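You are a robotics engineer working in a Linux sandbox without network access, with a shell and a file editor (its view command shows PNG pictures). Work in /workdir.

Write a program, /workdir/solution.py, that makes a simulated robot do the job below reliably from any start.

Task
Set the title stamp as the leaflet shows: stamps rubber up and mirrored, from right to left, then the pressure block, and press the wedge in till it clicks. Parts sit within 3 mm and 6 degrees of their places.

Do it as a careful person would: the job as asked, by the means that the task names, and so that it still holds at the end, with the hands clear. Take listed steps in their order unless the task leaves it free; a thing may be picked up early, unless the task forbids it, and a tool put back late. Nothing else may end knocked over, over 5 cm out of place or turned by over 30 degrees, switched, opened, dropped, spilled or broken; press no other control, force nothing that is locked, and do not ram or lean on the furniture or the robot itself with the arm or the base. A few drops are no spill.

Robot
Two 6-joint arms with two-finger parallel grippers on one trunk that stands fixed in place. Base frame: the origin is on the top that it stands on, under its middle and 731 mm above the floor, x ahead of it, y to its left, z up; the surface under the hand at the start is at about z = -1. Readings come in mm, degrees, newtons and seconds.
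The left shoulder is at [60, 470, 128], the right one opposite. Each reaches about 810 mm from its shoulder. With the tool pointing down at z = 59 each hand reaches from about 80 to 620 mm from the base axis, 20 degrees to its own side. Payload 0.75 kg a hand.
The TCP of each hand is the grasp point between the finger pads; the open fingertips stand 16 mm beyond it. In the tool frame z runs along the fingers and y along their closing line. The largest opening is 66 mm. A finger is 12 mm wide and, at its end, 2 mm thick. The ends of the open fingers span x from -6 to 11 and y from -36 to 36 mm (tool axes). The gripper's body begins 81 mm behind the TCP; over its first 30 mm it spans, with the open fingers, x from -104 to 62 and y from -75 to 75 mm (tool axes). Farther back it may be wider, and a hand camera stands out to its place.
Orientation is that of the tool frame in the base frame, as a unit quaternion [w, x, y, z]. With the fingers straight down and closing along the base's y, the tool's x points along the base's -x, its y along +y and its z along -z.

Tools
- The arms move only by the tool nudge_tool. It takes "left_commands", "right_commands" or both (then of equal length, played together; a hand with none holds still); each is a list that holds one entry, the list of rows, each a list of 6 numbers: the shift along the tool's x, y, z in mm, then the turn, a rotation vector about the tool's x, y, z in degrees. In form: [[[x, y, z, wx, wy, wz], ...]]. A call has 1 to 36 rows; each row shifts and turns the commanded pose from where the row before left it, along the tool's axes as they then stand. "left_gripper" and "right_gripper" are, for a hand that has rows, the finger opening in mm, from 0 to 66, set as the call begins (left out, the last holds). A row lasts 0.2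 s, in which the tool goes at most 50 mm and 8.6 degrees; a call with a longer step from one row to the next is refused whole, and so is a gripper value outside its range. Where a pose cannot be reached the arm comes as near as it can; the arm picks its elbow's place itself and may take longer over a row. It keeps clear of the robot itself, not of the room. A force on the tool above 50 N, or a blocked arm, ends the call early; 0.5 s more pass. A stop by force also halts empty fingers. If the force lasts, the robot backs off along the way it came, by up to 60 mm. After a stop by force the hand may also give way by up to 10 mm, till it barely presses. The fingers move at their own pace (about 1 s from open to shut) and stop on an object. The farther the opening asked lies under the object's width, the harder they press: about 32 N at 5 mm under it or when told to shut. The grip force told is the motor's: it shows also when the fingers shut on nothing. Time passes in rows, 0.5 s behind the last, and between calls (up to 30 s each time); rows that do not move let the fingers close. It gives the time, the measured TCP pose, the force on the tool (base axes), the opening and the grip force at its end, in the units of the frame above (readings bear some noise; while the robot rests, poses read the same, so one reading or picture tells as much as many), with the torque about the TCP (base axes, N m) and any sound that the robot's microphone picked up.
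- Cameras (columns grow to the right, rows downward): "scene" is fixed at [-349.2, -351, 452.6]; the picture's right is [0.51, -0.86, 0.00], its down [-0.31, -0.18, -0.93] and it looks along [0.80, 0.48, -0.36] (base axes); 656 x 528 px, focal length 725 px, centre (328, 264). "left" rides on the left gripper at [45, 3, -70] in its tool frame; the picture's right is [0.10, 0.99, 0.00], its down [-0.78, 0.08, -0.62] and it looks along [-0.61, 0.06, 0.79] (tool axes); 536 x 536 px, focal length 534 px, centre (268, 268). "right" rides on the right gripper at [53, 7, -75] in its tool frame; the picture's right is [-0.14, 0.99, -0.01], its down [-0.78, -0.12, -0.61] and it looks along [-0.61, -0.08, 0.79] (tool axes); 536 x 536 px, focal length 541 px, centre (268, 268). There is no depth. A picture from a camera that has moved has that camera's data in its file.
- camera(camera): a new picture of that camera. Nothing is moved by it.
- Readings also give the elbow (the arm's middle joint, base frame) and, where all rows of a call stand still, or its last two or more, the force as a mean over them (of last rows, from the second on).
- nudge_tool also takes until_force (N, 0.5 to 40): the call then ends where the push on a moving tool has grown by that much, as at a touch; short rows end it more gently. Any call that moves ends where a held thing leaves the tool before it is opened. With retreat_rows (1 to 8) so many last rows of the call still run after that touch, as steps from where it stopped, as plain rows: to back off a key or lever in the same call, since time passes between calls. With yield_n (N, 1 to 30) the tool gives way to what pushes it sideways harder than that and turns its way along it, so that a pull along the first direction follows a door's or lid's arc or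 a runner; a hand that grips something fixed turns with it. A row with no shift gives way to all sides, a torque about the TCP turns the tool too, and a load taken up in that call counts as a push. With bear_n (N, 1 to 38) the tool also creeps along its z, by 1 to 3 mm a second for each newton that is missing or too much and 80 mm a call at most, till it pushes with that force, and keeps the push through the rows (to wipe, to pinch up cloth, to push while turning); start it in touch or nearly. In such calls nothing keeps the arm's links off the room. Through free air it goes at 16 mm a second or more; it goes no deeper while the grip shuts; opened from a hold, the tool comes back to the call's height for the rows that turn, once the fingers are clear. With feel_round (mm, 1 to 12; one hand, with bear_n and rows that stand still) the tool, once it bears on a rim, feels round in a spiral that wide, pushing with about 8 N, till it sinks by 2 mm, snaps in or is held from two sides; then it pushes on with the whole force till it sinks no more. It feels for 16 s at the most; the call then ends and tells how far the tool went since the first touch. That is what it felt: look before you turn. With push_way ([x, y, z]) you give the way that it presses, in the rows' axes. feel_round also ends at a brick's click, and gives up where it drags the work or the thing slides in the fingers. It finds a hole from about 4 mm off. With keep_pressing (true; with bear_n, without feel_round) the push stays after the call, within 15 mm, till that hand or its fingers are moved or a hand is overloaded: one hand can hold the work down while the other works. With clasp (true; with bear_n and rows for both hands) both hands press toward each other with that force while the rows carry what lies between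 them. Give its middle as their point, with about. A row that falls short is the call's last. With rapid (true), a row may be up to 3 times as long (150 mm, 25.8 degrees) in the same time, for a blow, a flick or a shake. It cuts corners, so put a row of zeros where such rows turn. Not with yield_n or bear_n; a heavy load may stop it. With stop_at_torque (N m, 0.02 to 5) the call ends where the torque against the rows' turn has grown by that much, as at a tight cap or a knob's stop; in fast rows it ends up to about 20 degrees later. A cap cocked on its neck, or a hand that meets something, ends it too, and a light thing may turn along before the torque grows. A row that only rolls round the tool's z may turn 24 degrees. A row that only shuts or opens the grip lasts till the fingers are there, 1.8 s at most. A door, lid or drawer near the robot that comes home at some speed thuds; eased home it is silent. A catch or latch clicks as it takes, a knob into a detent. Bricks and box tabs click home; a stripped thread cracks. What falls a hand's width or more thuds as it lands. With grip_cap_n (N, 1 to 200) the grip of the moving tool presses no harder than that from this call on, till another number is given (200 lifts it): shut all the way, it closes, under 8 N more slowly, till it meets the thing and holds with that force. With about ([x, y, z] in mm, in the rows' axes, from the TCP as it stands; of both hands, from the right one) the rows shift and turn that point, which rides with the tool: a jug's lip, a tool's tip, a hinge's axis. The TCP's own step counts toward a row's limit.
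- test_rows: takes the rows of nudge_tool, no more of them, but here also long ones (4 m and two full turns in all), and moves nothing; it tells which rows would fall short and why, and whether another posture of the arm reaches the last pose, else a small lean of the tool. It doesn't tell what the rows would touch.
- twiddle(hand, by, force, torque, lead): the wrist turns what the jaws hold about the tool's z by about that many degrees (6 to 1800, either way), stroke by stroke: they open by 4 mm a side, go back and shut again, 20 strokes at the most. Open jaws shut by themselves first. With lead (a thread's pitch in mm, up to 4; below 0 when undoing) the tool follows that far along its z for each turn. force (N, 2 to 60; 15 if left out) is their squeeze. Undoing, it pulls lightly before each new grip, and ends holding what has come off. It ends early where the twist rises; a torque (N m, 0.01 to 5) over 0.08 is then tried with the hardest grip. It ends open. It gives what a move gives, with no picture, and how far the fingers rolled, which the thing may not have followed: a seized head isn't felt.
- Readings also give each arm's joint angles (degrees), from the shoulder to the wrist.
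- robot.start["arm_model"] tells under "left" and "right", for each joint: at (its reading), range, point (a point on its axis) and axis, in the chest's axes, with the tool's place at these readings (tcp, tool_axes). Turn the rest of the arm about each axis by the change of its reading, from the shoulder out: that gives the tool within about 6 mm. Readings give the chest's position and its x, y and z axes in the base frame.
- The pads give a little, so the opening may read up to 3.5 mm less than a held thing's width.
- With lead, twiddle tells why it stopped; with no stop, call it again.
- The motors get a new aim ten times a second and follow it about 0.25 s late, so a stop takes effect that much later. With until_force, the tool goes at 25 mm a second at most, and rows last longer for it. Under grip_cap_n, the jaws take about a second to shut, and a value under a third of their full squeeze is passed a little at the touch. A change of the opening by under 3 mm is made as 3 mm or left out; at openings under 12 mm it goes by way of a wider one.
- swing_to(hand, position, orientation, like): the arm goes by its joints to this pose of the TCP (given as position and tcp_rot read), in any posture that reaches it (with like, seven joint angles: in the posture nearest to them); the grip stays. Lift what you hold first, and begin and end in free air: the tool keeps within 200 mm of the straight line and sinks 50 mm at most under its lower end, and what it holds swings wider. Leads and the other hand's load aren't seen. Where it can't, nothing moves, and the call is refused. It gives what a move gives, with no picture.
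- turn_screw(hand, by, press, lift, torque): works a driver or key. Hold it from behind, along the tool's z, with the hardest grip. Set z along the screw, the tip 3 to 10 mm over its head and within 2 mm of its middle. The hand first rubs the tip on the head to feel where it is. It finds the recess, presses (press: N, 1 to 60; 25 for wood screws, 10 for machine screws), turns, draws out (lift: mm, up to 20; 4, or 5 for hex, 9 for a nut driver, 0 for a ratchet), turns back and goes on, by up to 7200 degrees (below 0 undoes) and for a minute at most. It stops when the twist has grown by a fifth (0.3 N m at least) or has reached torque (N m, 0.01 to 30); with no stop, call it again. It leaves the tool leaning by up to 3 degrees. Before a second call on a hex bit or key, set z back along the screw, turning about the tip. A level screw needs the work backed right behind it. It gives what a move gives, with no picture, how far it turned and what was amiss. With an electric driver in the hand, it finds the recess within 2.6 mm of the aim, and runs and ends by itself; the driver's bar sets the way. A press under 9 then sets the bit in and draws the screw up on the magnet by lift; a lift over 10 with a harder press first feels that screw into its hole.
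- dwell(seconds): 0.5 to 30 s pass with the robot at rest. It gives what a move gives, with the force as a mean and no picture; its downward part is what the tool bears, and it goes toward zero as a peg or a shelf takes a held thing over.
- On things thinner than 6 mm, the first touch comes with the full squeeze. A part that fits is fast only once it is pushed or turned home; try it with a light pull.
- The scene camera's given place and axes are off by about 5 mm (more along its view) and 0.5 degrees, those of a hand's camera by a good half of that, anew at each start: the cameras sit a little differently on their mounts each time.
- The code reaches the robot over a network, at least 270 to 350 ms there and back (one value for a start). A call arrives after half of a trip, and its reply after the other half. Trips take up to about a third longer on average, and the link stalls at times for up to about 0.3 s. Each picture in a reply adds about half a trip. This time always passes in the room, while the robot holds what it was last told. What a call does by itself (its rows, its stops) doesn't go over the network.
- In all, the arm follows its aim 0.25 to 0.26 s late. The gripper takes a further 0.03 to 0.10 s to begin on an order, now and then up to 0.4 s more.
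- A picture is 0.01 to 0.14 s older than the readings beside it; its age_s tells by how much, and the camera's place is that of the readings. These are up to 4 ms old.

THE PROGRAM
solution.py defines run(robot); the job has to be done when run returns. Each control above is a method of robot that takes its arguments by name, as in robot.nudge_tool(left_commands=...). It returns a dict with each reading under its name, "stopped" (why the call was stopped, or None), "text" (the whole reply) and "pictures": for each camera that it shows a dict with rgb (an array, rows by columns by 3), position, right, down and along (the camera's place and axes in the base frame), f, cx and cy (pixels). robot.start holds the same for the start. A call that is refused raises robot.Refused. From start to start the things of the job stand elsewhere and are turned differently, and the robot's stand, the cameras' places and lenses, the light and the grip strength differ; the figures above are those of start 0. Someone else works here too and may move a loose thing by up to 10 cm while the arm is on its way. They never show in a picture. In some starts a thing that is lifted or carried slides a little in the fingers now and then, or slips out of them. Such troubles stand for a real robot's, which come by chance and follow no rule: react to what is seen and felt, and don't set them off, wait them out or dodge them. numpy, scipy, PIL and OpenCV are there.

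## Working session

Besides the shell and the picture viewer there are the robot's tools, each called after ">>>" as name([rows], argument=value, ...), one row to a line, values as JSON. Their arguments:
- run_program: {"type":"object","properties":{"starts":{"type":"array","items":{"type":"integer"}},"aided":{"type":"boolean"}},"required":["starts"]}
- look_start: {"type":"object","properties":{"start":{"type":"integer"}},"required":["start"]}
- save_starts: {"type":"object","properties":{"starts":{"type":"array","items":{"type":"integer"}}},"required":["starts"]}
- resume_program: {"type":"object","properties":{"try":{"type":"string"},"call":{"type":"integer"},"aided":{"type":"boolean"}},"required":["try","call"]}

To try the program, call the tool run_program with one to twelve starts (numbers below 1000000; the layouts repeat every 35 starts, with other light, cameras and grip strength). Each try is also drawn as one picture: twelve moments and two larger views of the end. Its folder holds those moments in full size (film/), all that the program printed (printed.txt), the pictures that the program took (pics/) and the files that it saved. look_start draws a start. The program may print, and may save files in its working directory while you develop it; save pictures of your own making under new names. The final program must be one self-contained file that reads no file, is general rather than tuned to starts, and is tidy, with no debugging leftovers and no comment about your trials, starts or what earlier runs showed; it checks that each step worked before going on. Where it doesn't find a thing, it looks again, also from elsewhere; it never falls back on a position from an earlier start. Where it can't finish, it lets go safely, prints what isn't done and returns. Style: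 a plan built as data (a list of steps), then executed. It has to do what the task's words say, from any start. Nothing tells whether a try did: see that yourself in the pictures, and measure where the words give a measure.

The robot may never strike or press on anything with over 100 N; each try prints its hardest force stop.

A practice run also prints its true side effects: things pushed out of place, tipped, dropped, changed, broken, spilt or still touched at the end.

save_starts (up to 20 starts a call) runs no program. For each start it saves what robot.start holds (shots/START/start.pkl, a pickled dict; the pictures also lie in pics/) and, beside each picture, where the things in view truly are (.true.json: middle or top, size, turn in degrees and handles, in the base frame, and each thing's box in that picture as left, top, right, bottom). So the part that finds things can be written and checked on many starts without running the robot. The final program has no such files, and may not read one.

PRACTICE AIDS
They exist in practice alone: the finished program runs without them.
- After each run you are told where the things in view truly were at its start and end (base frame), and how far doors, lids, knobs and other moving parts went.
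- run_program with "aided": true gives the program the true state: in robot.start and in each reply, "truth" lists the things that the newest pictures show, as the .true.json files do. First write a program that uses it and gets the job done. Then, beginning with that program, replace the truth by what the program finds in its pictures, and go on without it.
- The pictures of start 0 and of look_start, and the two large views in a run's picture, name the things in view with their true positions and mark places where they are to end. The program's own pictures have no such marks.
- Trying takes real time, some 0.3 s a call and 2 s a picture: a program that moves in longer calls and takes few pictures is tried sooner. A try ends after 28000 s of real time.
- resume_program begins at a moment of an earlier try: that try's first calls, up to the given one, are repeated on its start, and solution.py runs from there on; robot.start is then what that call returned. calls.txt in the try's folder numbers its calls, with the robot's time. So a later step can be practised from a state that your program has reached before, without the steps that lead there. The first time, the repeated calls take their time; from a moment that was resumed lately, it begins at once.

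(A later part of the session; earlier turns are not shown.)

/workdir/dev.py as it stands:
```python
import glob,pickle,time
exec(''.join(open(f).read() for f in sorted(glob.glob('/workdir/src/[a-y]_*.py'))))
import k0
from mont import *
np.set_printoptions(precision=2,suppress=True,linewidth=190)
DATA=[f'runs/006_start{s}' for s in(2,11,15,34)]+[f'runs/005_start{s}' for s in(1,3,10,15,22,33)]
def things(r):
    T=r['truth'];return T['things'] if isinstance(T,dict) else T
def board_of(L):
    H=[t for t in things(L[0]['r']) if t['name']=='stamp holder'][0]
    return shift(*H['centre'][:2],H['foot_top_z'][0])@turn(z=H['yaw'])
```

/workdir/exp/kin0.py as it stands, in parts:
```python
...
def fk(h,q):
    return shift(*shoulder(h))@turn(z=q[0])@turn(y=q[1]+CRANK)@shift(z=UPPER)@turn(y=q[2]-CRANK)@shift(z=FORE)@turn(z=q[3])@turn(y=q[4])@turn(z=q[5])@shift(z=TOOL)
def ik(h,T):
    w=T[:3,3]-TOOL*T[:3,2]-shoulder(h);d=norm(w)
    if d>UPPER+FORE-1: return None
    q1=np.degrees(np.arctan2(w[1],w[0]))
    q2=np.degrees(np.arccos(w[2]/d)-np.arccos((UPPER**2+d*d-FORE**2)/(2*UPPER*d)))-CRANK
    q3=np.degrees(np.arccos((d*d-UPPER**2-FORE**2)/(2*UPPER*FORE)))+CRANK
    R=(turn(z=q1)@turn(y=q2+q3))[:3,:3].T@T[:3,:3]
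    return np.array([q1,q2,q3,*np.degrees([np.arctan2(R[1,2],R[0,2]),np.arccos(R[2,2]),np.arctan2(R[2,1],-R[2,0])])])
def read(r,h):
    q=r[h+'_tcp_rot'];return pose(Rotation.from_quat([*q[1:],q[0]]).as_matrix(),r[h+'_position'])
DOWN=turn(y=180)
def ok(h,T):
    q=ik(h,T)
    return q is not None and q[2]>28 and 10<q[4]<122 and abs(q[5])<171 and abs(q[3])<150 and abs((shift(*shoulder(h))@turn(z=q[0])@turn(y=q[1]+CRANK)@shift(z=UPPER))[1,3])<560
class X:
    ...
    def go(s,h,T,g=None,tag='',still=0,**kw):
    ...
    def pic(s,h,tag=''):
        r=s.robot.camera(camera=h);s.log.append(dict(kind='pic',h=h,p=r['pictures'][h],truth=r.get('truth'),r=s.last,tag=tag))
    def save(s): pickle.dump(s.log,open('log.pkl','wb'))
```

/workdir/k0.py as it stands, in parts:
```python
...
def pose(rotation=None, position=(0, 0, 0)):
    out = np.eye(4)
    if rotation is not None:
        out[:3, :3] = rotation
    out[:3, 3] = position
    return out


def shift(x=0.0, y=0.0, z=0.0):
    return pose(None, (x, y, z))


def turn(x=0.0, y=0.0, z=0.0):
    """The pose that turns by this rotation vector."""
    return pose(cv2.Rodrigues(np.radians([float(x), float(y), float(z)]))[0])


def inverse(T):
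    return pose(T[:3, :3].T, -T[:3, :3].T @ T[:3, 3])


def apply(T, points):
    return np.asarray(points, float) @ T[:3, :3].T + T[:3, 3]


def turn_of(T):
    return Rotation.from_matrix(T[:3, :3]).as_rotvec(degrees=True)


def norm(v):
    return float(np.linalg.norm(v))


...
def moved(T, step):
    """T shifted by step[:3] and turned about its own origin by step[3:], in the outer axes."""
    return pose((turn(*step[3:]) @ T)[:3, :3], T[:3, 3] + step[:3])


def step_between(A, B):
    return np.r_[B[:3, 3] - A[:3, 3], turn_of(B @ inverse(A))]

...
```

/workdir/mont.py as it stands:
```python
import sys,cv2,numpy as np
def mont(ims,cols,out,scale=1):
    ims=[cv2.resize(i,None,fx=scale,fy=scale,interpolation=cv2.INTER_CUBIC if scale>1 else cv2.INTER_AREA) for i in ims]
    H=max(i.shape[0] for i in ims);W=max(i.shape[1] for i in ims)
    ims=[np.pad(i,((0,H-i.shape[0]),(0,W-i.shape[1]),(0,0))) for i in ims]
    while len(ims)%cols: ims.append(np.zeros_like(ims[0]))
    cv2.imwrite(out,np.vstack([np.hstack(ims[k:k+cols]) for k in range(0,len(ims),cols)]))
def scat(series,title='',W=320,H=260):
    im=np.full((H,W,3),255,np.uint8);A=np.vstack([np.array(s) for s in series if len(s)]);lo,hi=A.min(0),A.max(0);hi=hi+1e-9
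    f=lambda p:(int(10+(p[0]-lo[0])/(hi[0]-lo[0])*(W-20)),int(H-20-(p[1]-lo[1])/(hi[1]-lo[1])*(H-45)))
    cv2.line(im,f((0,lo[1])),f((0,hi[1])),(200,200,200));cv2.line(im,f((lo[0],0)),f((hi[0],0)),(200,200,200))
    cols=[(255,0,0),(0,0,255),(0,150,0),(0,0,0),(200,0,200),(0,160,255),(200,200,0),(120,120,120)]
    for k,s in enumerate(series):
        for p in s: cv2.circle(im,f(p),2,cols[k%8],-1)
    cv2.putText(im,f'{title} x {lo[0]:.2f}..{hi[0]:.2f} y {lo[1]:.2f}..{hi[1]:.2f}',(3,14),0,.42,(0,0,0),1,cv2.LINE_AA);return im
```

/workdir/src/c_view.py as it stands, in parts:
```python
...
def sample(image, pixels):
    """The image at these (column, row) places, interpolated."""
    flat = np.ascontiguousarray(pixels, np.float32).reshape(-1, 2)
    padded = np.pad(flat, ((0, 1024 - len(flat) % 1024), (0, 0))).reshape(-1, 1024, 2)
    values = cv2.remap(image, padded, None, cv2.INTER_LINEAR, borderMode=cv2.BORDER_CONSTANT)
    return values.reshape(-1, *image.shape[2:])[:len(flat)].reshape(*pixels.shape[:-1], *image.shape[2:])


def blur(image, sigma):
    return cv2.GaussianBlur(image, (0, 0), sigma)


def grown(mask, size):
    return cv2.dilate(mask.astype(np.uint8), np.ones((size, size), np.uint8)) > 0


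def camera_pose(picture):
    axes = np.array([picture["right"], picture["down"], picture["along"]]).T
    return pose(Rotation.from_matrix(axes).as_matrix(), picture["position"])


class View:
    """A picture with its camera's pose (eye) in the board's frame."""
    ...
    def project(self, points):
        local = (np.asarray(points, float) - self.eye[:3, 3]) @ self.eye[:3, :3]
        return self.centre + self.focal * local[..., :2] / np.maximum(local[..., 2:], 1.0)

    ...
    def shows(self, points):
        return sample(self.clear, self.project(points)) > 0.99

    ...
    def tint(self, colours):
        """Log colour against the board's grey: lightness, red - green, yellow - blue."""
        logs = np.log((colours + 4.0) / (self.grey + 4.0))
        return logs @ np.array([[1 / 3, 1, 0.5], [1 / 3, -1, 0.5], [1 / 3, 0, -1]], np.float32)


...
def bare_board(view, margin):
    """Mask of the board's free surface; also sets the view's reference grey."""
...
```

View /workdir/view/a.png

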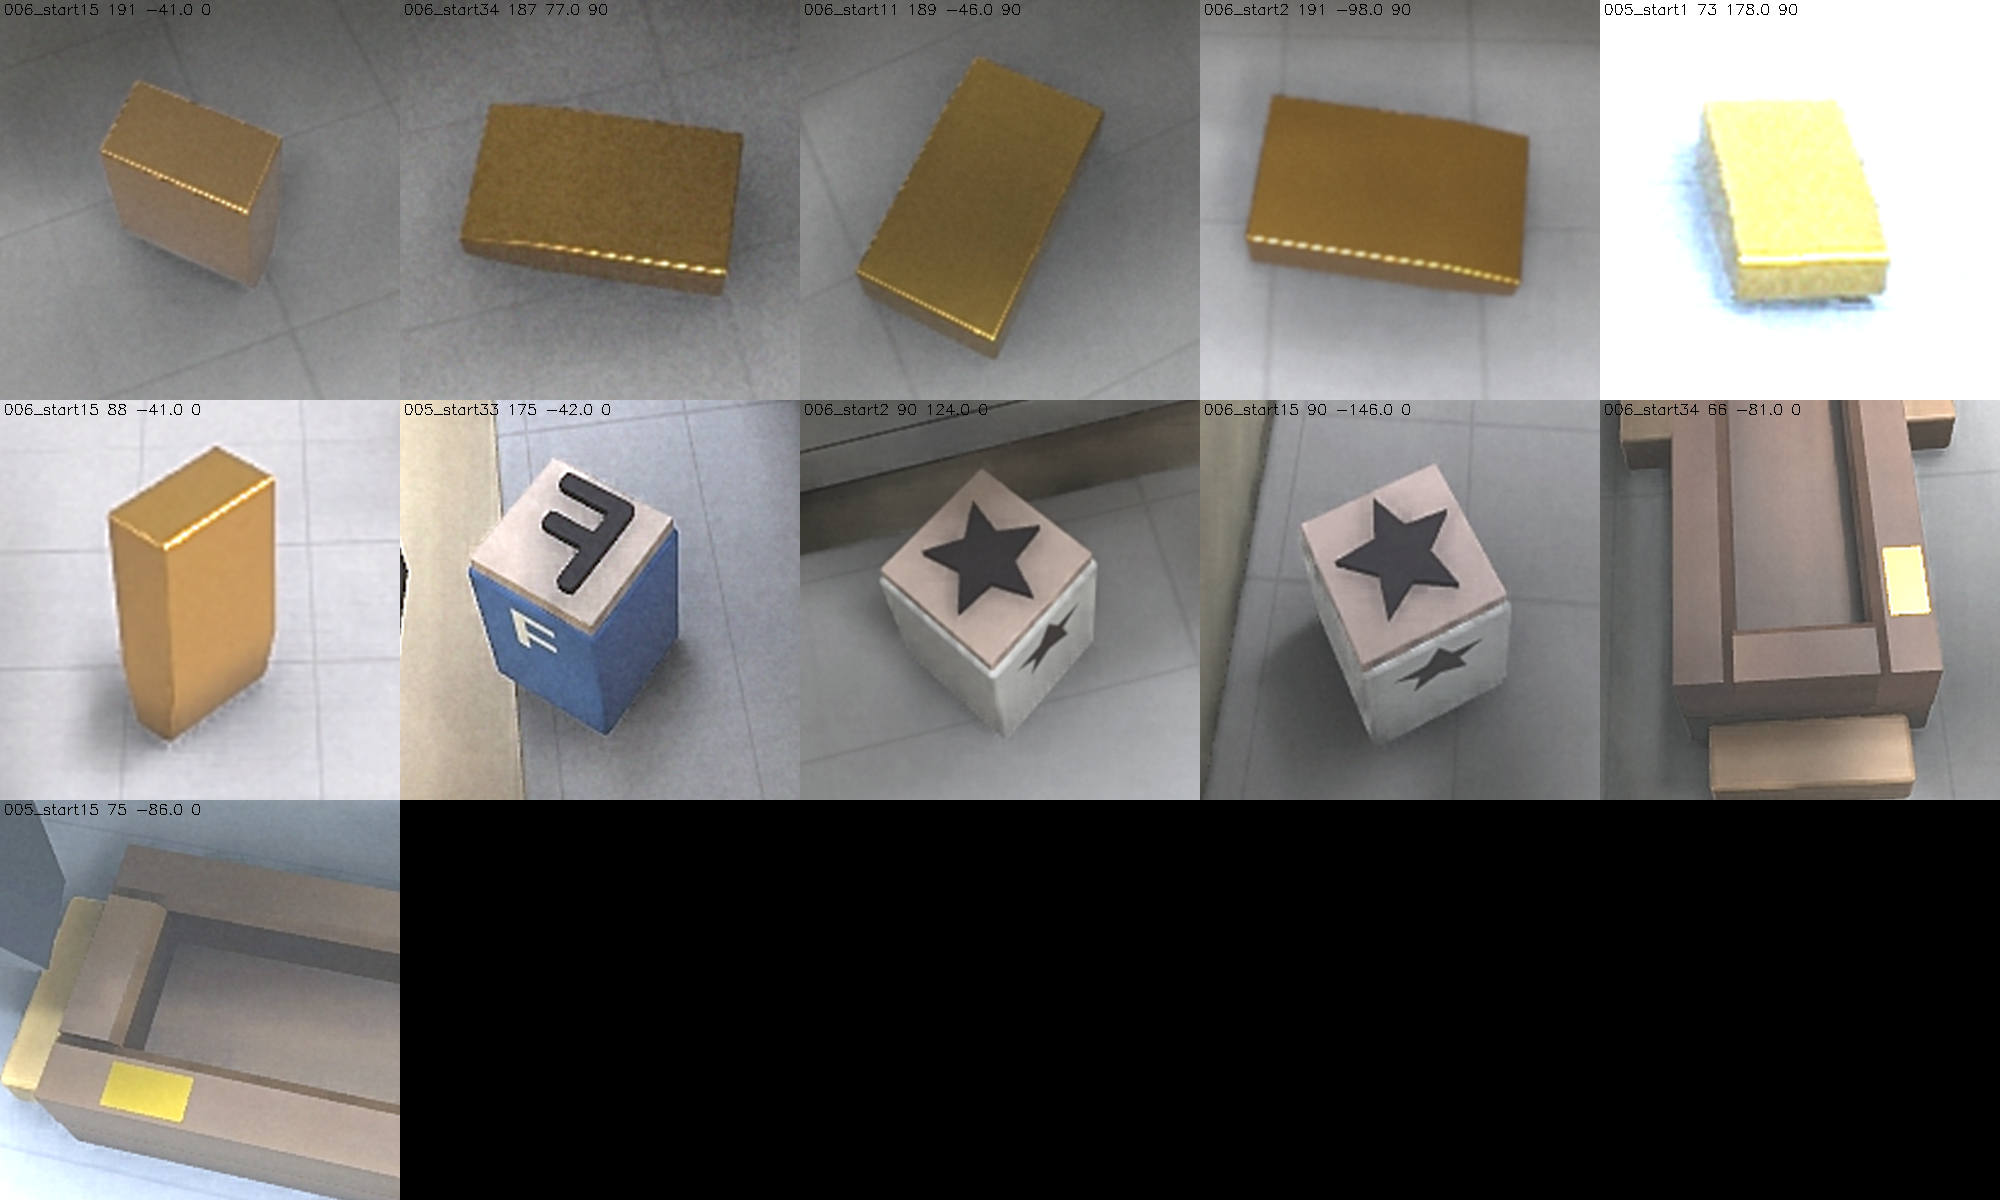

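```bash
cd /workdir; cat > src/d_edges.py <<'E'
# ------------------------------------------------------------------ fitting a thing's edges to pictures

# An edge's weight by which of its two faces the camera sees: neither, the first, the second, both.
CREASE, RIM, FIRST_FACE = (0, 1, 1, 0.3), (0, 1, 1, 0), (0, 1, 0, 1)
UP = np.array([0.0, 0.0, 1.0])
ALONG_EDGE = np.linspace(0.1, 0.9, 7)[:, None]


class Wire:
    """Short straight edges, each with the normals of the two faces that meet there."""

    def __init__(self, edges, piece=10.0):
        rows = []
        for start, end, first, second, weights in edges:
            stops = np.linspace(start, end, int(np.ceil(norm(np.subtract(end, start)) / piece)) + 1)
            rows += [((a, b), (first, second), np.multiply(weights, norm(b - a))) for a, b in zip(stops, stops[1:])]
        self.ends, self.normals, self.weights = (np.array(column, float) for column in zip(*rows))

    def probes(self, view, poses, along=ALONG_EDGE, hidden=None):
        """For each pose and edge: pixels along it, its normal in the picture, its weight, and if it is in sight."""
        local = self.ends[:, :1] + along * (self.ends[:, 1:] - self.ends[:, :1])
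        points = local @ poses[:, None, :3, :3].swapaxes(-1, -2) + poses[:, None, None, :3, 3]
        eyes = np.einsum("pi,pij->pj", view.eye[:3, 3] - poses[:, :3, 3], poses[:, :3, :3])
        facing = np.einsum("pei,efi->pef", eyes[:, None] - self.ends[:, 0], self.normals) > 0
        weights = self.weights[np.arange(len(local)), facing @ [1, 2]]
        pixels = view.project(points)
        across = (pixels[:, :, -1] - pixels[:, :, 0])[..., ::-1] * [1, -1]
        across /= np.linalg.norm(across, axis=-1, keepdims=True) + 1e-9
        seen = sample(view.clear, pixels) > 0.99
        if hidden is not None:
            seen &= ~hidden(view.eye[:3, 3], points)
        return pixels, across, weights, seen


def rectangle(half_x, half_y, z):
    return np.array([[half_x, -half_y, z], [half_x, half_y, z], [-half_x, half_y, z], [-half_x, -half_y, z]], float)


SIDES = np.array([[1.0, 0, 0], [0, 1, 0], [-1, 0, 0], [0, -1, 0]])


def ring_edges(corners, cap, weights):
    return [(corners[i], corners[(i + 1) % 4], SIDES[i], cap, weights) for i in range(4)]


def post_edges(lower, upper):
    faces = [np.cross(lower[(i + 1) % 4] - lower[i], upper[i] - lower[i]) for i in range(4)]
    return [(lower[i], upper[i], faces[i - 1], faces[i], CREASE) for i in range(4)]


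def solid_edges(*levels):
    """Edges of a solid given by its rectangular sections from the foot up."""
    edges = ring_edges(levels[0], -UP, CREASE) + ring_edges(levels[-1], UP, CREASE)
    return edges + [edge for pair in zip(levels, levels[1:]) for edge in post_edges(*pair)]


def contrast_image(view, sigma):
    """The picture as lightness and two stressed colour differences, so that shadows count for less."""
    mix = np.array([[1 / 3, 1.3, 0.65], [1 / 3, -1.3, 0.65], [1 / 3, 0, -1.3]], np.float32)
    return blur((view.rgb / view.grey.astype(np.float32)) @ mix, sigma)


def edge_scores(view, wire, poses, width, hidden=None):
    """How well the wire at each pose lies on edges of the picture (0 to 1), and the share of it in sight."""
    image = contrast_image(view, 0.6 * width)
    scores, shares = [], []
    for some in np.array_split(poses, len(poses) // 1500 + 1):
        pixels, across, weights, seen = wire.probes(view, some, ALONG_EDGE[::3 if len(poses) > 99 else 1], hidden)
        reach = width * across[:, :, None]
        step = (sample(image, pixels + reach) - sample(image, pixels - reach)) * seen[..., None]
        step = np.linalg.norm(step.sum(axis=2), axis=-1) / np.maximum(seen.sum(axis=2), 1)
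        shown, whole = weights * seen.mean(axis=2), weights.sum(axis=1)
        scores.append((shown * step / (step + 0.15)).sum(axis=1) / (0.75 * shown.sum(axis=1) + 0.25 * whole))
        shares.append(shown.sum(axis=1) / whole)
    return np.concatenate(scores), np.concatenate(shares)


def edge_offsets(view, image, wire, T, reach, hidden):
    """Where the picture's edges lie beside the wire's: (edge middles, normals, offsets in pixels, weights)."""
    pixels, across, weights, seen = (a[0] for a in wire.probes(view, T[None], hidden=hidden))
    offsets = np.arange(-np.ceil(reach) - 1.5, np.ceil(reach) + 2, 0.5)
    profile = sample(image, pixels[:, :, None] + offsets[:, None] * across[:, None, None])
    profile = (profile * seen[..., None, None]).sum(axis=1) / np.maximum(seen.sum(axis=1), 1)[:, None, None]
    slope, offsets = np.linalg.norm(profile[:, 4:] - profile[:, :-4], axis=-1), offsets[3:-3]
    before, here, after = slope[:, :-2], slope[:, 1:-1], slope[:, 2:]
    peaks = here * ((here > before) & (here >= after))
    best = np.arange(len(here)), np.argmax(np.sqrt(peaks) * np.exp(-(offsets / reach) ** 2), axis=1)
    found = offsets[best[1]] + 0.25 * (after - before)[best] / np.maximum((2 * here - before - after)[best], 1e-4)
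    strength = peaks[best] ** 2 / (peaks[best] ** 2 + 0.06 ** 2)
    return across, np.where(strength > 0, found, 0.0), weights * seen.mean(axis=1) ** 2, strength


FLAT = np.eye(6)[[0, 1, 5]] * [[5], [5], [10]]


def fit_wire(views, wire, T, freedom=FLAT, reaches=(2.0, 1.4, 1.0, 0.7, 0.7), hidden=None):
    """Moves pose T along the rows of freedom (each a likely step) onto the edges: (pose, share that fits)."""
    images = [contrast_image(view, 0.7) for view in views]
    middles = wire.ends.mean(axis=1)
    start, amounts, share = T, np.zeros(len(freedom)), 0.0
    for reach in reaches:
        normal, pull = np.eye(len(freedom)), -amounts
        fitting = shown = 0.0
        for view, image in zip(views, images):
            pixels = max(reach * view.focal / norm(T[:3, 3] - view.eye[:3, 3]), 1.8)
            across, offsets, weights, strength = edge_offsets(view, image, wire, T, pixels, hidden)
            here = view.project(apply(T, middles))
            jacobian = np.array([((view.project(apply(moved(T, 0.01 * way), middles)) - here) * across).sum(axis=1)
                                 for way in freedom]) / 0.01
            trust = weights * strength / (1 + (offsets / (0.5 * pixels)) ** 4)
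            normal += (jacobian * trust / 8) @ jacobian.T
            pull = pull + jacobian @ (trust * offsets / 8)
            fitting, shown = fitting + trust.sum(), shown + weights.sum()
        amounts = amounts + np.linalg.solve(normal, pull)
        T, share = moved(start, amounts @ freedom), fitting / max(shown, 1.0)
    return T, share

E
cat >> dev.py <<'E'
def dark_mask(v):
    g=blur(v.rgb.max(2),1.5);m=(g<.5*np.median(v.rgb[:150].max(2))).astype(np.uint8)
    n,l=cv2.connectedComponents(cv2.morphologyEx(m,cv2.MORPH_OPEN,np.ones((9,9))))
    keep=set(l[200:,0])|set(l[200:,-1]);keep.discard(0)
    v.clear*=~grown(np.isin(l,list(keep)),13)
def param_fit(groups,make,p0,sd,reaches=(1.5,1,.7,.5,.5,.4,.4),hidden=None):
    "groups: list of [views,T]; shared shape params"
    p=np.array(p0,float);n=len(p)
    for reach in reaches:
        N=np.diag(1/np.array(sd,float)**2*np.ones(n));b=N@(p0-p);w=make(p);ws=[make(p+1e-4*np.eye(n)[i]) for i in range(n)]
        for g in groups:
            g[1]=T=fit_wire(g[0],w,g[1],reaches=(reach,),hidden=hidden)[0];NN=np.eye(n+3)*1e-6;bb=np.zeros(n+3)
            for v in g[0]:
                px=max(1.5,reach*v.focal/min(170,norm(T[:3,3]-v.eye[:3,3])));ac,off,wt,st=edge_offsets(v,contrast_image(v,.6),w,T,px,hidden)
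                h=v.project(apply(T,w.ends.mean(1)))
                J=np.array([((v.project(apply(T,x.ends.mean(1)))-h)*ac).sum(1)/1e-4 for x in ws]+[((v.project(apply(moved(T,1e-3*f),w.ends.mean(1)))-h)*ac).sum(1)/1e-3 for f in FLAT])
                t=wt*st/(1+(off/(.5*px))**4)/8;NN+=(J*t)@J.T;bb+=J@(t*off)
            K=NN[:n,n:]@np.linalg.inv(NN[n:,n:]);N+=NN[:n,:n]-K@NN[n:,:n];b+=bb[:n]-K@bb[n:]
        p=p+np.linalg.solve(N,b)
    return p,np.sqrt(np.diag(np.linalg.inv(N)))
def draw(v,wire,T,size=300,mm=50,c=None,hidden=None,text=''):
    c=T[:3,3] if c is None else np.array(c,float);px=v.project(c);k=norm(c-v.eye[:3,3])/v.focal*size/mm;M=np.array([[-k,0,size/2+k*px[0]],[0,-k,size/2+k*px[1]]])
    im=cv2.warpAffine(np.clip((v.rgb*140/v.grey)[:,:,::-1]*(.7+.3*v.clear[...,None]),0,255).astype(np.uint8),M,(size,size),flags=cv2.INTER_CUBIC)
    if wire is not None:
      P,_,w,seen=wire.probes(v,T[None],hidden=hidden)
      for p in P[0][(w[0]>0)[:,None]&seen[0]]: cv2.circle(im,tuple(((M@[*p,1])*16).astype(int)),12,(0,255,0),-1,cv2.LINE_AA,4)
    for j,t in enumerate(text.split('\n')): cv2.putText(im,t,(3,12+13*j),0,.4,(255,255,255),3);cv2.putText(im,t,(3,12+13*j),0,.4,(0,0,0))
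    return im
def data_views(run):
    out=pickle.load(open('eyes.pkl','rb'));L=pickle.load(open(run+'/log.pkl','rb'));B=board_of(L)
    for r in out[run]:
        if r['tag']=='fric' or r['tag']=='finger' and L[r['i']]['r'][r['h']+'_finger_gap']<60: continue
        e=L[r['i']];v=View(e['p'],r['eye']);dark_mask(v);bare_board(v,6);v.info=r;v.B=B;v.things=things(e);v.e=e
        yield v
E
cat > t8.py <<'E'
from dev import *
G={'w':[],'b':[],'s':[],'h':[]}
for run in DATA[:4]+DATA[9:]:
    gs={}
    for v in data_views(run):
        if v.info['sd'][:3].max()>.6 or v.eye[2,3]>200: continue
        for t in v.things:
            k={'locking wedge':'w','pressure block':'b','letter stamp':'s','stamp holder':'h'}.get(t['name'])
            T=inverse(v.B)@shift(*t['centre'])@turn(z=t.get('yaw',0))
            if k is None or norm(T[:3,3]-v.eye[:3,3])>230: continue
            T[2,3]=0 if not t['tilt'] else 5
            gs.setdefault((k,tuple(t['centre'])),[[],T,t])[0].append(v)
    for (k,_),g in gs.items(): G[k].append(g)
wedge=lambda p:Wire(solid_edges(rectangle(p[0],p[1],-p[5]),rectangle(p[2],p[3],p[4]),rectangle(p[2],p[3],p[5])),piece=13)
p0=[3,9,5,9,-7,16]
for g in G['w']:
    if g[2]['tilt']:
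        f=[fit_wire(g[0],wedge(p0),g[1]@turn(z=a)@turn(y=90)) for a in(0,90,180,270)];print([round(x[1],2) for x in f],len(g[0]));g[1]=max(f,key=lambda x:x[1])[0]
    else: g[1][2,3]=16
p,s=param_fit(G['w'],wedge,p0,1);print('wedge',p,s);ims=[draw(g[0][-1],wedge(p),g[1]) for g in G['w']][:4]
block=lambda p:Wire(solid_edges(rectangle(p[0],p[1],0),rectangle(*p)))
p,s=param_fit(G['b'],block,[7,9,26],1);print('block',p,s)
def stamp(p):
    f,t,pad=rectangle(p[0],p[1],0),rectangle(*p[:3]),rectangle(*p[3:])
    return Wire(ring_edges(f,-UP,CREASE)+post_edges(f,t)+ring_edges(t,UP,FIRST_FACE)+ring_edges(pad,UP,RIM))
p,s=param_fit(G['s'],stamp,[9,9,26,8.5,8.5,27.5],1);print('stamp',p,s);ims+=[draw(g[0][-1],stamp(p),g[1],c=g[1][:3,3]+[0,0,14]) for g in G['s'][::13]][:2]
def holder(p):
    top,inner,low,floor=rectangle(*p[:3]),rectangle(p[3],p[4],p[2]),rectangle(p[5],p[6],p[7]),rectangle(p[5],p[6],p[8])
    mark=rectangle(p[9],p[10],p[2]+.1)+[p[11],p[12],0]
    e=ring_edges(top,UP,(0,1,1,1))+ring_edges(inner,UP,(0,0,1,0))+ring_edges(low,UP,(0,0,1,1))+ring_edges(floor,UP,(0,0,1,0))+ring_edges(mark,UP,(0,3,3,3))
    return Wire(e,piece=31)
p,s=param_fit(G['h'],holder,[119.5,17.5,22,113,11,111.5,9.5,20,5,5,2.5,-106,-14.2],1,reaches=(1,.8,.7,.7,.5,.5,.4,.4));print('holder',p,s)
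for g in G['h']: print(g[1][:3,3],turn_of(g[1]))
ims+=[draw(v,holder(p),g[1],c=(-105 if v.info['h']=='left' else 105,0,15)) for g in G['h'][2:4] for v in g[0] if v.info['tag']=='holder'][::2][:12]
mont(ims,6,'view/a.png')
E
python3 t8.py
```

```text
[np.float64(0.47), np.float64(0.06), np.float64(0.57), np.float64(0.05)] 10
[np.float64(0.43), np.float64(0.04), np.float64(0.64), np.float64(0.06)] 12
[np.float64(0.43), np.float64(0.09), np.float64(0.66), np.float64(0.1)] 12
[np.float64(0.0), np.float64(0.0), np.float64(0.0), np.float64(0.0)] 1
wedge [ 2.97  8.83  4.79  8.85 -6.74 15.8 ] [0.1  0.09 0.05 0.04 0.73 0.04]
block [ 6.77  8.8  25.67] [0.04 0.03 0.08]
stamp [ 8.73  8.82 26.58  8.55  8.49 27.99] [0.02 0.02 0.05 0.04 0.04 0.08]
holder [ 119.58   17.38   22.02  112.99   10.85  111.51    9.35   20.49   10.17    5.1     2.59 -106.37  -14.21] [0.02 0.01 0.02 0.04 0.01 0.03 0.01 0.04 0.07 0.03 0.02 0.03 0.02]
[-0.2   0.02  0.  ] [0.   0.   0.01]
[-0.13  0.02  0.  ] [ 0.  0. -0.]
[-0.14  0.04  0.  ] [0.   0.   0.01]
[-0.11  0.04  0.  ] [ 0.  0. -0.]
[-0.19  0.05  0.  ] [0.   0.   0.01]
```

View /workdir/view/a.png

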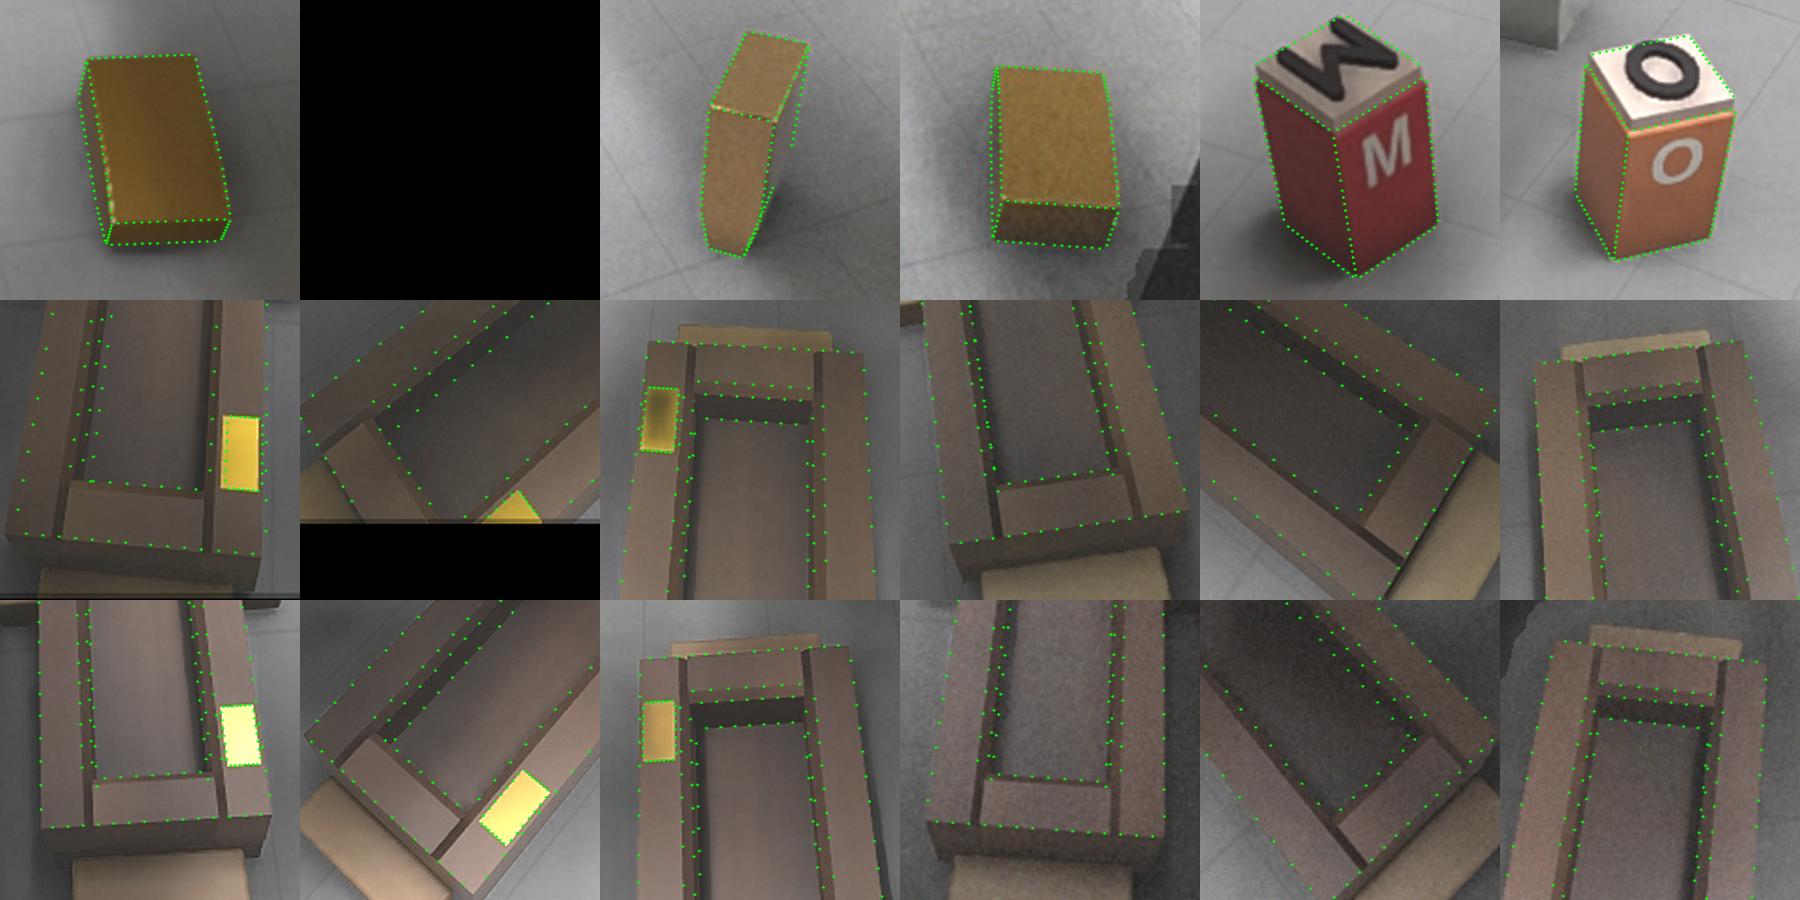

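```bash
cd /workdir
cat > t9.py <<'E'
from dev import *
names='M O N T H heart O F star M E'.split()
f,t_,pad=rectangle(8.8,8.8,0),rectangle(8.8,8.8,26.5),rectangle(8.5,8.5,28)
W=Wire(ring_edges(f,-UP,CREASE)+post_edges(f,t_)+ring_edges(t_,UP,FIRST_FACE)+ring_edges(pad,UP,RIM))
tops={};sides={};col={}
g=np.stack(np.meshgrid(np.arange(-9.95,10,.1),-np.arange(-9.95,10,.1)),-1)
for run in DATA:
    kinds=None
    for v in data_views(run):
        if kinds is None:
            T0=things(pickle.load(open(run+'/log.pkl','rb'))[0]['r']);S=[t for t in T0 if t['name'].endswith(' stamp')]
            kinds={tuple(t['centre']):n for t,n in zip(S,names)} if len(S)==11 else {}
        for t in v.things:
            T=inverse(v.B)@shift(*t['centre'])@turn(z=t.get('yaw',0));T[2,3]=0
            k=kinds.get(tuple(t['centre'])) if t['name']!='spare peg' else 'A' if T[0,3]>0 else 'Y'
            def add(k,P):
                P=apply(T,P)
                if v.shows(P).all(): col.setdefault(k,[]).append(np.median(v.tint(sample(blur(v.rgb,1),v.project(P))),0))
            if 'wedge' in t['name']: add('wedge',rectangle(3,3,10 if t['tilt'] else 32))
            if 'holder' in t['name']:
                for x in(-80,0,80): add('holder',rectangle(3,14,22)+[x,0,0])
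                add('fence',rectangle(20,1,9)+[0,-22,0])
            if 'block' in t['name']: add('block',rectangle(3,3,26));k='block'
            if k is None or not v.shows(apply(T,pad)).all(): continue
            if k!='block':
                T,s=fit_wire([v],W,T)
                if s<.6: continue
                add('rubber',rectangle(7.5,7.5,28))
            e=apply(inverse(T),v.eye[:3,3]);d=norm(e)
            for sx in(1,-1):
                if e[0]*sx/d>.35: add(k,[[9*sx if k!='block' else 7*sx,y,z] for y in(-4,4) for z in(8,18)])
            if k=='block' or d>240: continue
            im=sample(v.rgb.mean(2),v.project(apply(T,np.dstack([g,np.full((200,200),28.6)]))));tops.setdefault(k,[]).append(im/np.percentile(im[30:170,30:170],85))
            for sy in(1,-1):
                if e[1]*sy/d>.35:
                    im=sample(v.rgb/v.grey,v.project(apply(T,np.dstack([-sy*g[...,0],np.full((200,200),9*sy),g[...,1]+17]))));sides.setdefault((k,sy),[]).append(im)
ims=[]
for k in tops:
    m=np.mean(tops[k],0);im=cv2.cvtColor(np.clip(m*220,0,255).astype(np.uint8),cv2.COLOR_GRAY2BGR);im=cv2.resize(im,(300,300));im[::30,::30]=(0,0,255);im[::30,1::30]=(0,0,255);im[1::30,::30]=(0,0,255);ims.append(im)
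pickle.dump({k:np.mean(tops[k],0) for k in tops},open('tops.pkl','wb'))
s=[cv2.resize(np.clip(np.mean(sides[k],0)[...,::-1]*150,0,255).astype(np.uint8),(60,60)) for k in sorted(sides)];s+=[s[0]*0]*(25-len(s));ims.append(np.vstack([np.hstack(s[i:i+5]) for i in range(0,25,5)]));print(sorted(sides))
mont(ims,6,'view/a.png')
for k,c in col.items():
    c=np.array(c);h=(np.degrees(np.arctan2(c[:,2],c[:,1]))+140)%360-140
    print(k,len(c),'L',np.percentile(c[:,0],[2,50,98]),'hue',np.percentile(h,[2,50,98]).round(),'sat',np.percentile(np.hypot(c[:,1],c[:,2]),[2,50,98]))
E
python3 t9.py
```

```text
[('A', -1), ('E', 1), ('F', -1), ('H', 1), ('M', -1), ('M', 1), ('N', -1), ('N', 1), ('O', -1), ('O', 1), ('T', -1), ('T', 1), ('Y', -1), ('heart', 1), ('star', -1), ('star', 1)]
rubber 359 L [-0.28  0.2   0.53] hue [29. 48. 60.] sat [0.07 0.12 0.19]
M 25 L [-0.92 -0.75 -0.45] hue [12. 23. 34.] sat [0.34 0.69 0.85]
O 28 L [-0.82 -0.63 -0.36] hue [41. 51. 64.] sat [0.39 0.58 0.92]
block 107 L [-0.86 -0.04  0.5 ] hue [49. 57. 69.] sat [0.06 0.32 0.43]
wedge 88 L [-0.77 -0.41 -0.04] hue [66. 72. 82.] sat [0.44 0.7  1.16]
star 19 L [-0.37 -0.08  0.23] hue [ 64. 173. 214.] sat [0.01 0.01 0.05]
holder 215 L [-0.83 -0.31 -0.01] hue [40. 55. 62.] sat [0.16 0.26 0.42]
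fence 91 L [-0.58 -0.05  0.12] hue [52. 62. 70.] sat [0.22 0.34 0.5 ]
E 6 L [-0.8  -0.59 -0.4 ] hue [-57. -52. -34.] sat [0.23 0.26 0.31]
T 9 L [-0.87 -0.75 -0.53] hue [148. 149. 152.] sat [0.19 0.29 0.33]
A 8 L [-0.95 -0.72 -0.54] hue [39. 43. 55.] sat [0.1  0.17 0.26]
N 6 L [-0.7  -0.54 -0.34] hue [69. 70. 79.] sat [0.41 0.51 0.61]
heart 11 L [-0.64 -0.38 -0.19] hue [ 8. 12. 29.] sat [0.24 0.32 0.42]
H 2 L [-0.75 -0.71 -0.68] hue [196. 199. 202.] sat [0.4  0.41 0.43]
F 4 L [-0.78 -0.69 -0.57] hue [-127. -126. -118.] sat [0.28 0.35 0.49]
Y 4 L [-0.68 -0.58 -0.41] hue [-91. 105. 207.] sat [0.02 0.02 0.03]
```

View /workdir/view/a.png

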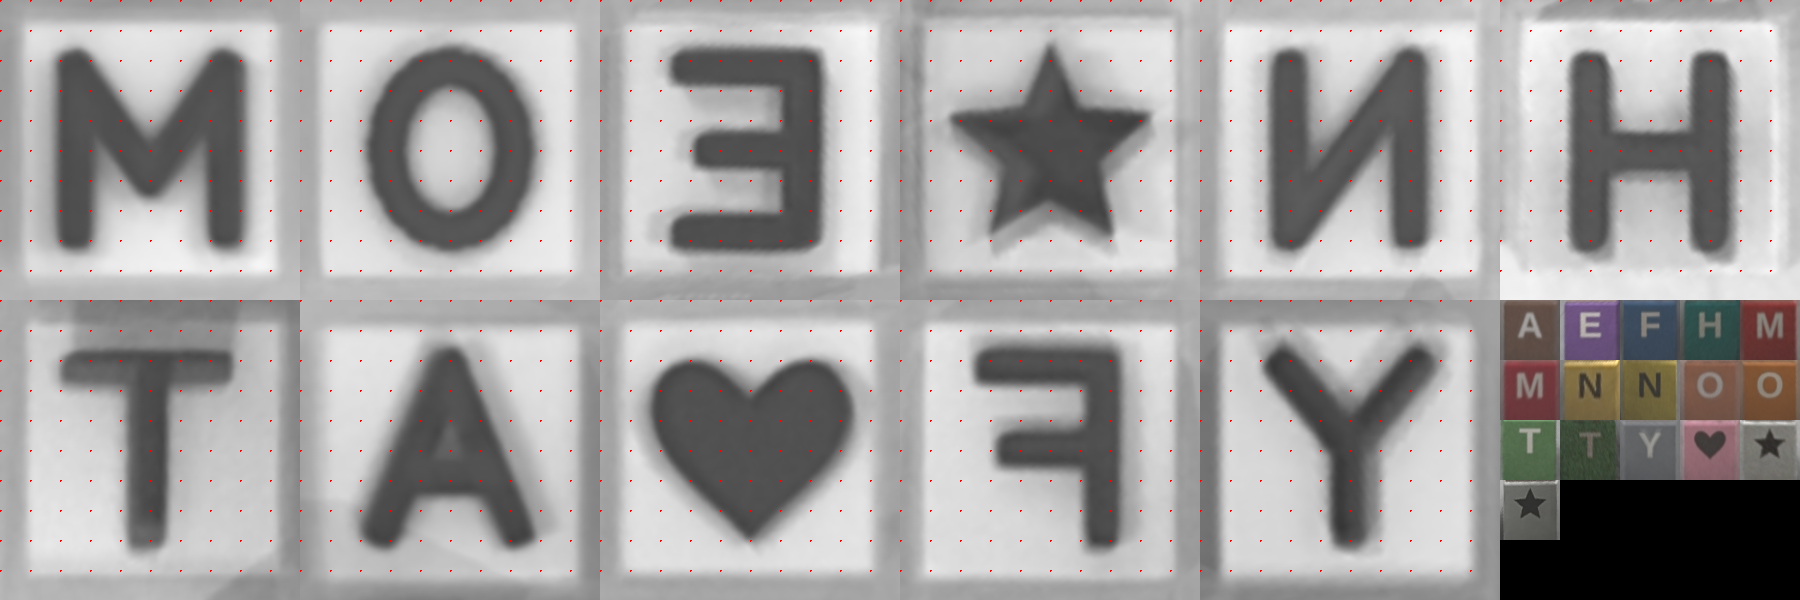

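```bash
cd /workdir; cat > src/e_parts.py <<'E'
# ------------------------------------------------------------------ what the parts look like

STROKE = 2.4
OVAL = [(4.3 * np.cos(a), 5.5 * np.sin(a)) for a in np.linspace(0, 2 * np.pi, 25)]
HALF_HEART = [(0, 3.4), (1.5, 5.3), (3.5, 6), (5.5, 5.2), (6.7, 2.8), (5.8, 0), (0, -6.3)]
LETTERS = {
    "M": [[(-5, -5.5), (-5, 5.5), (0, -2), (5, 5.5), (5, -5.5)]],
    "O": [OVAL],
    "N": [[(-4, 5.5), (-4, -5.5), (4, 5.5), (4, -5.5)]],
    "T": [[(-4.6, 5.5), (4.6, 5.5)], [(0, 5.5), (0, -5.5)]],
    "H": [[(-4, 5.5), (-4, -5.5)], [(4, 5.5), (4, -5.5)], [(-4, 0), (4, 0)]],
    "F": [[(-4, 5.5), (3.5, 5.5), (3.5, -5.5)], [(3.5, 0), (-2.5, 0)]],
    "E": [[(-4, 5.5), (3.5, 5.5), (3.5, -5.5), (-4, -5.5)], [(3.5, 0), (-2.5, 0)]],
    "A": [[(-4.5, -5.5), (0, 5.5), (4.5, -5.5)], [(-2.8, -1.7), (2.8, -1.7)]],
    "Y": [[(-4.5, 5.5), (0, 0), (4.5, 5.5)], [(0, 0), (0, -5.5)]],
}
SIGNS = {
    "heart": HALF_HEART + [(-x, y) for x, y in HALF_HEART[::-1]],
    "star": [((3.1 if i % 2 else 7.2) * np.sin(i * np.pi / 5), (3.1 if i % 2 else 7.2) * np.cos(i * np.pi / 5))
             for i in range(10)],
}
# Hue (degrees, from red towards yellow) and usual saturation of each part's body against the grey board.
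COLOURS = {"M": (23, 0.65), "O": (51, 0.6), "N": (71, 0.55), "T": (149, 0.29), "H": (199, 0.4), "F": (-125, 0.35),
           "E": (-50, 0.26), "A": (45, 0.17), "Y": (0, 0), "heart": (14, 0.32), "star": (0, 0),
           "block": (58, 0.32), "wedge": (73, 0.7)}

E
cat > src/g_arm.py <<'E'
# ------------------------------------------------------------------ an arm and its errors

JOINT_LOW = np.array([-150, -60, 30, -150, 14, -168.0])
JOINT_HIGH = np.array([150, 66, 160, 150, 120, 168.0])
ELBOW_OUTWARD = 90.0
DEAD_BAND = np.array([0.25, 0.8, 0.6, 0.4, 0.4, 0.4])
# Likely errors: the base's pose against the board, the zeros of joints 2 to 6, the camera's pose on the hand.
ERROR_SPREAD = np.array([15, 15, 8, 0.4, 0.4, 4] + [0.6, 0.6, 2.5, 2, 3] + [2.7] * 3 + [0.25] * 3, float)


def read_tool(reply, hand):
    w, x, y, z = reply[hand + "_tcp_rot"]
    return pose(Rotation.from_quat([x, y, z, w]).as_matrix(), reply[hand + "_position"])


def about_axis(axis, degrees):
    """Rotation matrices about y (1) or z (2), for any number of angles."""
    cos, sin = np.cos(np.radians(degrees)), np.sin(np.radians(degrees))
    out = np.zeros(np.shape(degrees) + (3, 3))
    i, j = (axis + 1) % 3, (axis + 2) % 3
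    out[..., axis, axis], out[..., i, i], out[..., j, j], out[..., i, j], out[..., j, i] = 1, cos, cos, -sin, sin
    return out


class Arm:
    """Kinematics of one arm, with a Kalman filter on how it differs from its readings."""

    def __init__(self, name, start):
        model = start["arm_model"][name]
        shoulder, elbow, wrist = (np.array(model["point"][i]) for i in (1, 3, 5))
        self.shoulder = shoulder + start["chest position"]
        self.upper, self.fore, self.tool = norm(elbow - shoulder), norm(wrist - elbow), norm(model["tcp"] - wrist)
        self.crank = np.degrees(np.arccos((elbow - shoulder)[2] / self.upper)) - model["at"][1]
        self.given_mount = inverse(read_tool(start, name)) @ camera_pose(start["pictures"][name])
        self.rough_base = np.eye(4)
        self.errors = np.zeros(len(ERROR_SPREAD))
        self.covariance = np.diag(ERROR_SPREAD ** 2)

    def elbow(self, q):
        upper = about_axis(2, q[..., 0]) @ about_axis(1, q[..., 1] + self.crank)
        return self.shoulder + self.upper * upper[..., 2]

    def forward(self, q):
        """The tool's pose as the robot reads it at these joint angles."""
        fore = about_axis(2, q[..., 0]) @ about_axis(1, q[..., 1] + q[..., 2])
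        out = np.zeros(q.shape[:-1] + (4, 4))
        out[..., :3, :3] = fore @ about_axis(2, q[..., 3]) @ about_axis(1, q[..., 4]) @ about_axis(2, q[..., 5])
        out[..., :3, 3] = self.elbow(q) + self.fore * fore[..., 2] + self.tool * out[..., :3, 2]
        out[..., 3, 3] = 1
        return out

    def backward(self, T):
        """The joint angles for a pose as the robot reads it; beyond its reach the elbow comes out straight."""
        wrist = T[..., :3, 3] - self.tool * T[..., :3, 2] - self.shoulder
        span = np.linalg.norm(wrist, axis=-1)
        bend = np.arccos(np.clip((span ** 2 - self.upper ** 2 - self.fore ** 2) / (2 * self.upper * self.fore), -1, 1))
        rise = np.arctan2(self.fore * np.sin(bend), self.upper + self.fore * np.cos(bend))
        q1 = np.degrees(np.arctan2(wrist[..., 1], wrist[..., 0]))
        q2 = np.degrees(np.arccos(wrist[..., 2] / span) - rise) - self.crank
        q3 = np.degrees(bend) + self.crank
        R = (about_axis(2, q1) @ about_axis(1, q2 + q3)).swapaxes(-1, -2) @ T[..., :3, :3]
        hand = np.degrees([np.arctan2(R[..., 1, 2], R[..., 0, 2]), np.arccos(np.clip(R[..., 2, 2], -1, 1)),
                           np.arctan2(R[..., 2, 1], -R[..., 2, 0])])
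        return np.stack([q1, q2, q3, *hand], axis=-1)

    def leeway(self, q):
        """Degrees left to the nearest limit; below zero the posture is not to be taken."""
        outward = (self.elbow(q)[..., 1] - self.shoulder[1]) * np.sign(self.shoulder[1])
        return np.minimum(np.minimum(q - JOINT_LOW, JOINT_HIGH - q).min(axis=-1), (ELBOW_OUTWARD - outward) / 5)

    def base(self, errors=None):
        return moved(self.rough_base, (self.errors if errors is None else errors)[:6])

    def mount(self, errors=None):
        return moved(self.given_mount, (self.errors if errors is None else errors)[11:])

    def true_tool(self, q, errors=None):
        """Where the tool truly is, in the board's frame."""
        errors = self.errors if errors is None else errors
        return self.base(errors) @ self.forward(q + np.r_[0, errors[6:11]])

    def joints_for(self, T):
        return self.backward(inverse(self.base()) @ T) - np.r_[0, self.errors[6:11]]

    def expect_eye(self, q):
        """The camera's expected pose, and how it changes with each error."""
        eye = self.true_tool(q) @ self.mount()
        others = self.errors + 0.01 * np.eye(len(self.errors))
        return eye, np.array([step_between(eye, self.true_tool(q, e) @ self.mount(e)) for e in others]).T / 0.01

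    def learn(self, jacobian, surprise, noise):
        gain = self.covariance @ jacobian.T @ np.linalg.inv(jacobian @ self.covariance @ jacobian.T + noise)
        self.errors = self.errors + gain @ surprise
        self.covariance = self.covariance - gain @ jacobian @ self.covariance
        self.covariance = (self.covariance + self.covariance.T) / 2

E
cat > exp/e2.py <<'E'
def run(robot):
    x=X(robot);rng=np.random.default_rng(1)
    def play(h,Q,tag,target,g=None):
        P=[x.cmd[h]]+[fk(h,q) for q in Q]
        rows=[[float(v) for v in np.r_[D[:3,3],turn_of(D)]] for D in (inverse(a)@b for a,b in zip(P,P[1:]))]
        r=robot.nudge_tool(**{h+'_commands':[rows]});x.cmd[h]=P[-1];x.last=r
        x.log.append(dict(kind='go',h=h,cmd=P[-1],r=r,tag=tag,target=target))
    x.go('right',shift(260,-400,230)@DOWN);x.go('left',shift(260,400,230)@DOWN)
    D=np.array([0.25,0.8,0.6,0.4,0.4,0.4])
    for h,C in(('right',shift(300,-10,110)@turn(z=90)@DOWN),('left',shift(280,170,110)@turn(z=-90)@DOWN)):
        x.go(h,C)
        for mode in('comp','dither','down'):
            for i in range(16):
                T=moved(C,np.r_[rng.normal(0,2.5,3),rng.normal(0,.6,3)])
                if mode=='down': x.go(h,shift(z=25)@T)
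                t=ik(h,T);q=ik(h,read(x.last,h));c=ik(h,x.cmd[h])
                if mode=='dither':
                    s=np.sign(t-q);Q=[(c+t)/2]+[t+s*D*a for a in(1.1,-1.05,.95,-.85,.75,-.6,0)]
                else:
                    s=np.clip((t-q)/.1,-1,1);Q=[q+(t-q)*a+s*D for a in(.25,.55,.8,.94,1,1)]
                play(h,Q,mode,t)
                if i%4==0: play(h,Q[-1:]*3,'hold',t)
        x.go(h,shift(260,400*(1 if h=='left' else -1),230)@DOWN)
    x.go('left',shift(250,150,170)@turn(z=-90)@DOWN@turn(y=-48))
    for yaw,g in((0,66),(90,30),(90,0),(180,0)):
        x.go('right',shift(250,-90,140)@turn(z=yaw)@DOWN,g,still=5);x.pic('left','side')
    x.save()
E
cat src/a_head.py exp/kin0.py exp/e2.py > solution.py; python3 -c "
from k0 import *
print(ok('left',shift(250,150,170)@turn(z=-90)@DOWN@turn(y=-48)))"
```

```text
True
```

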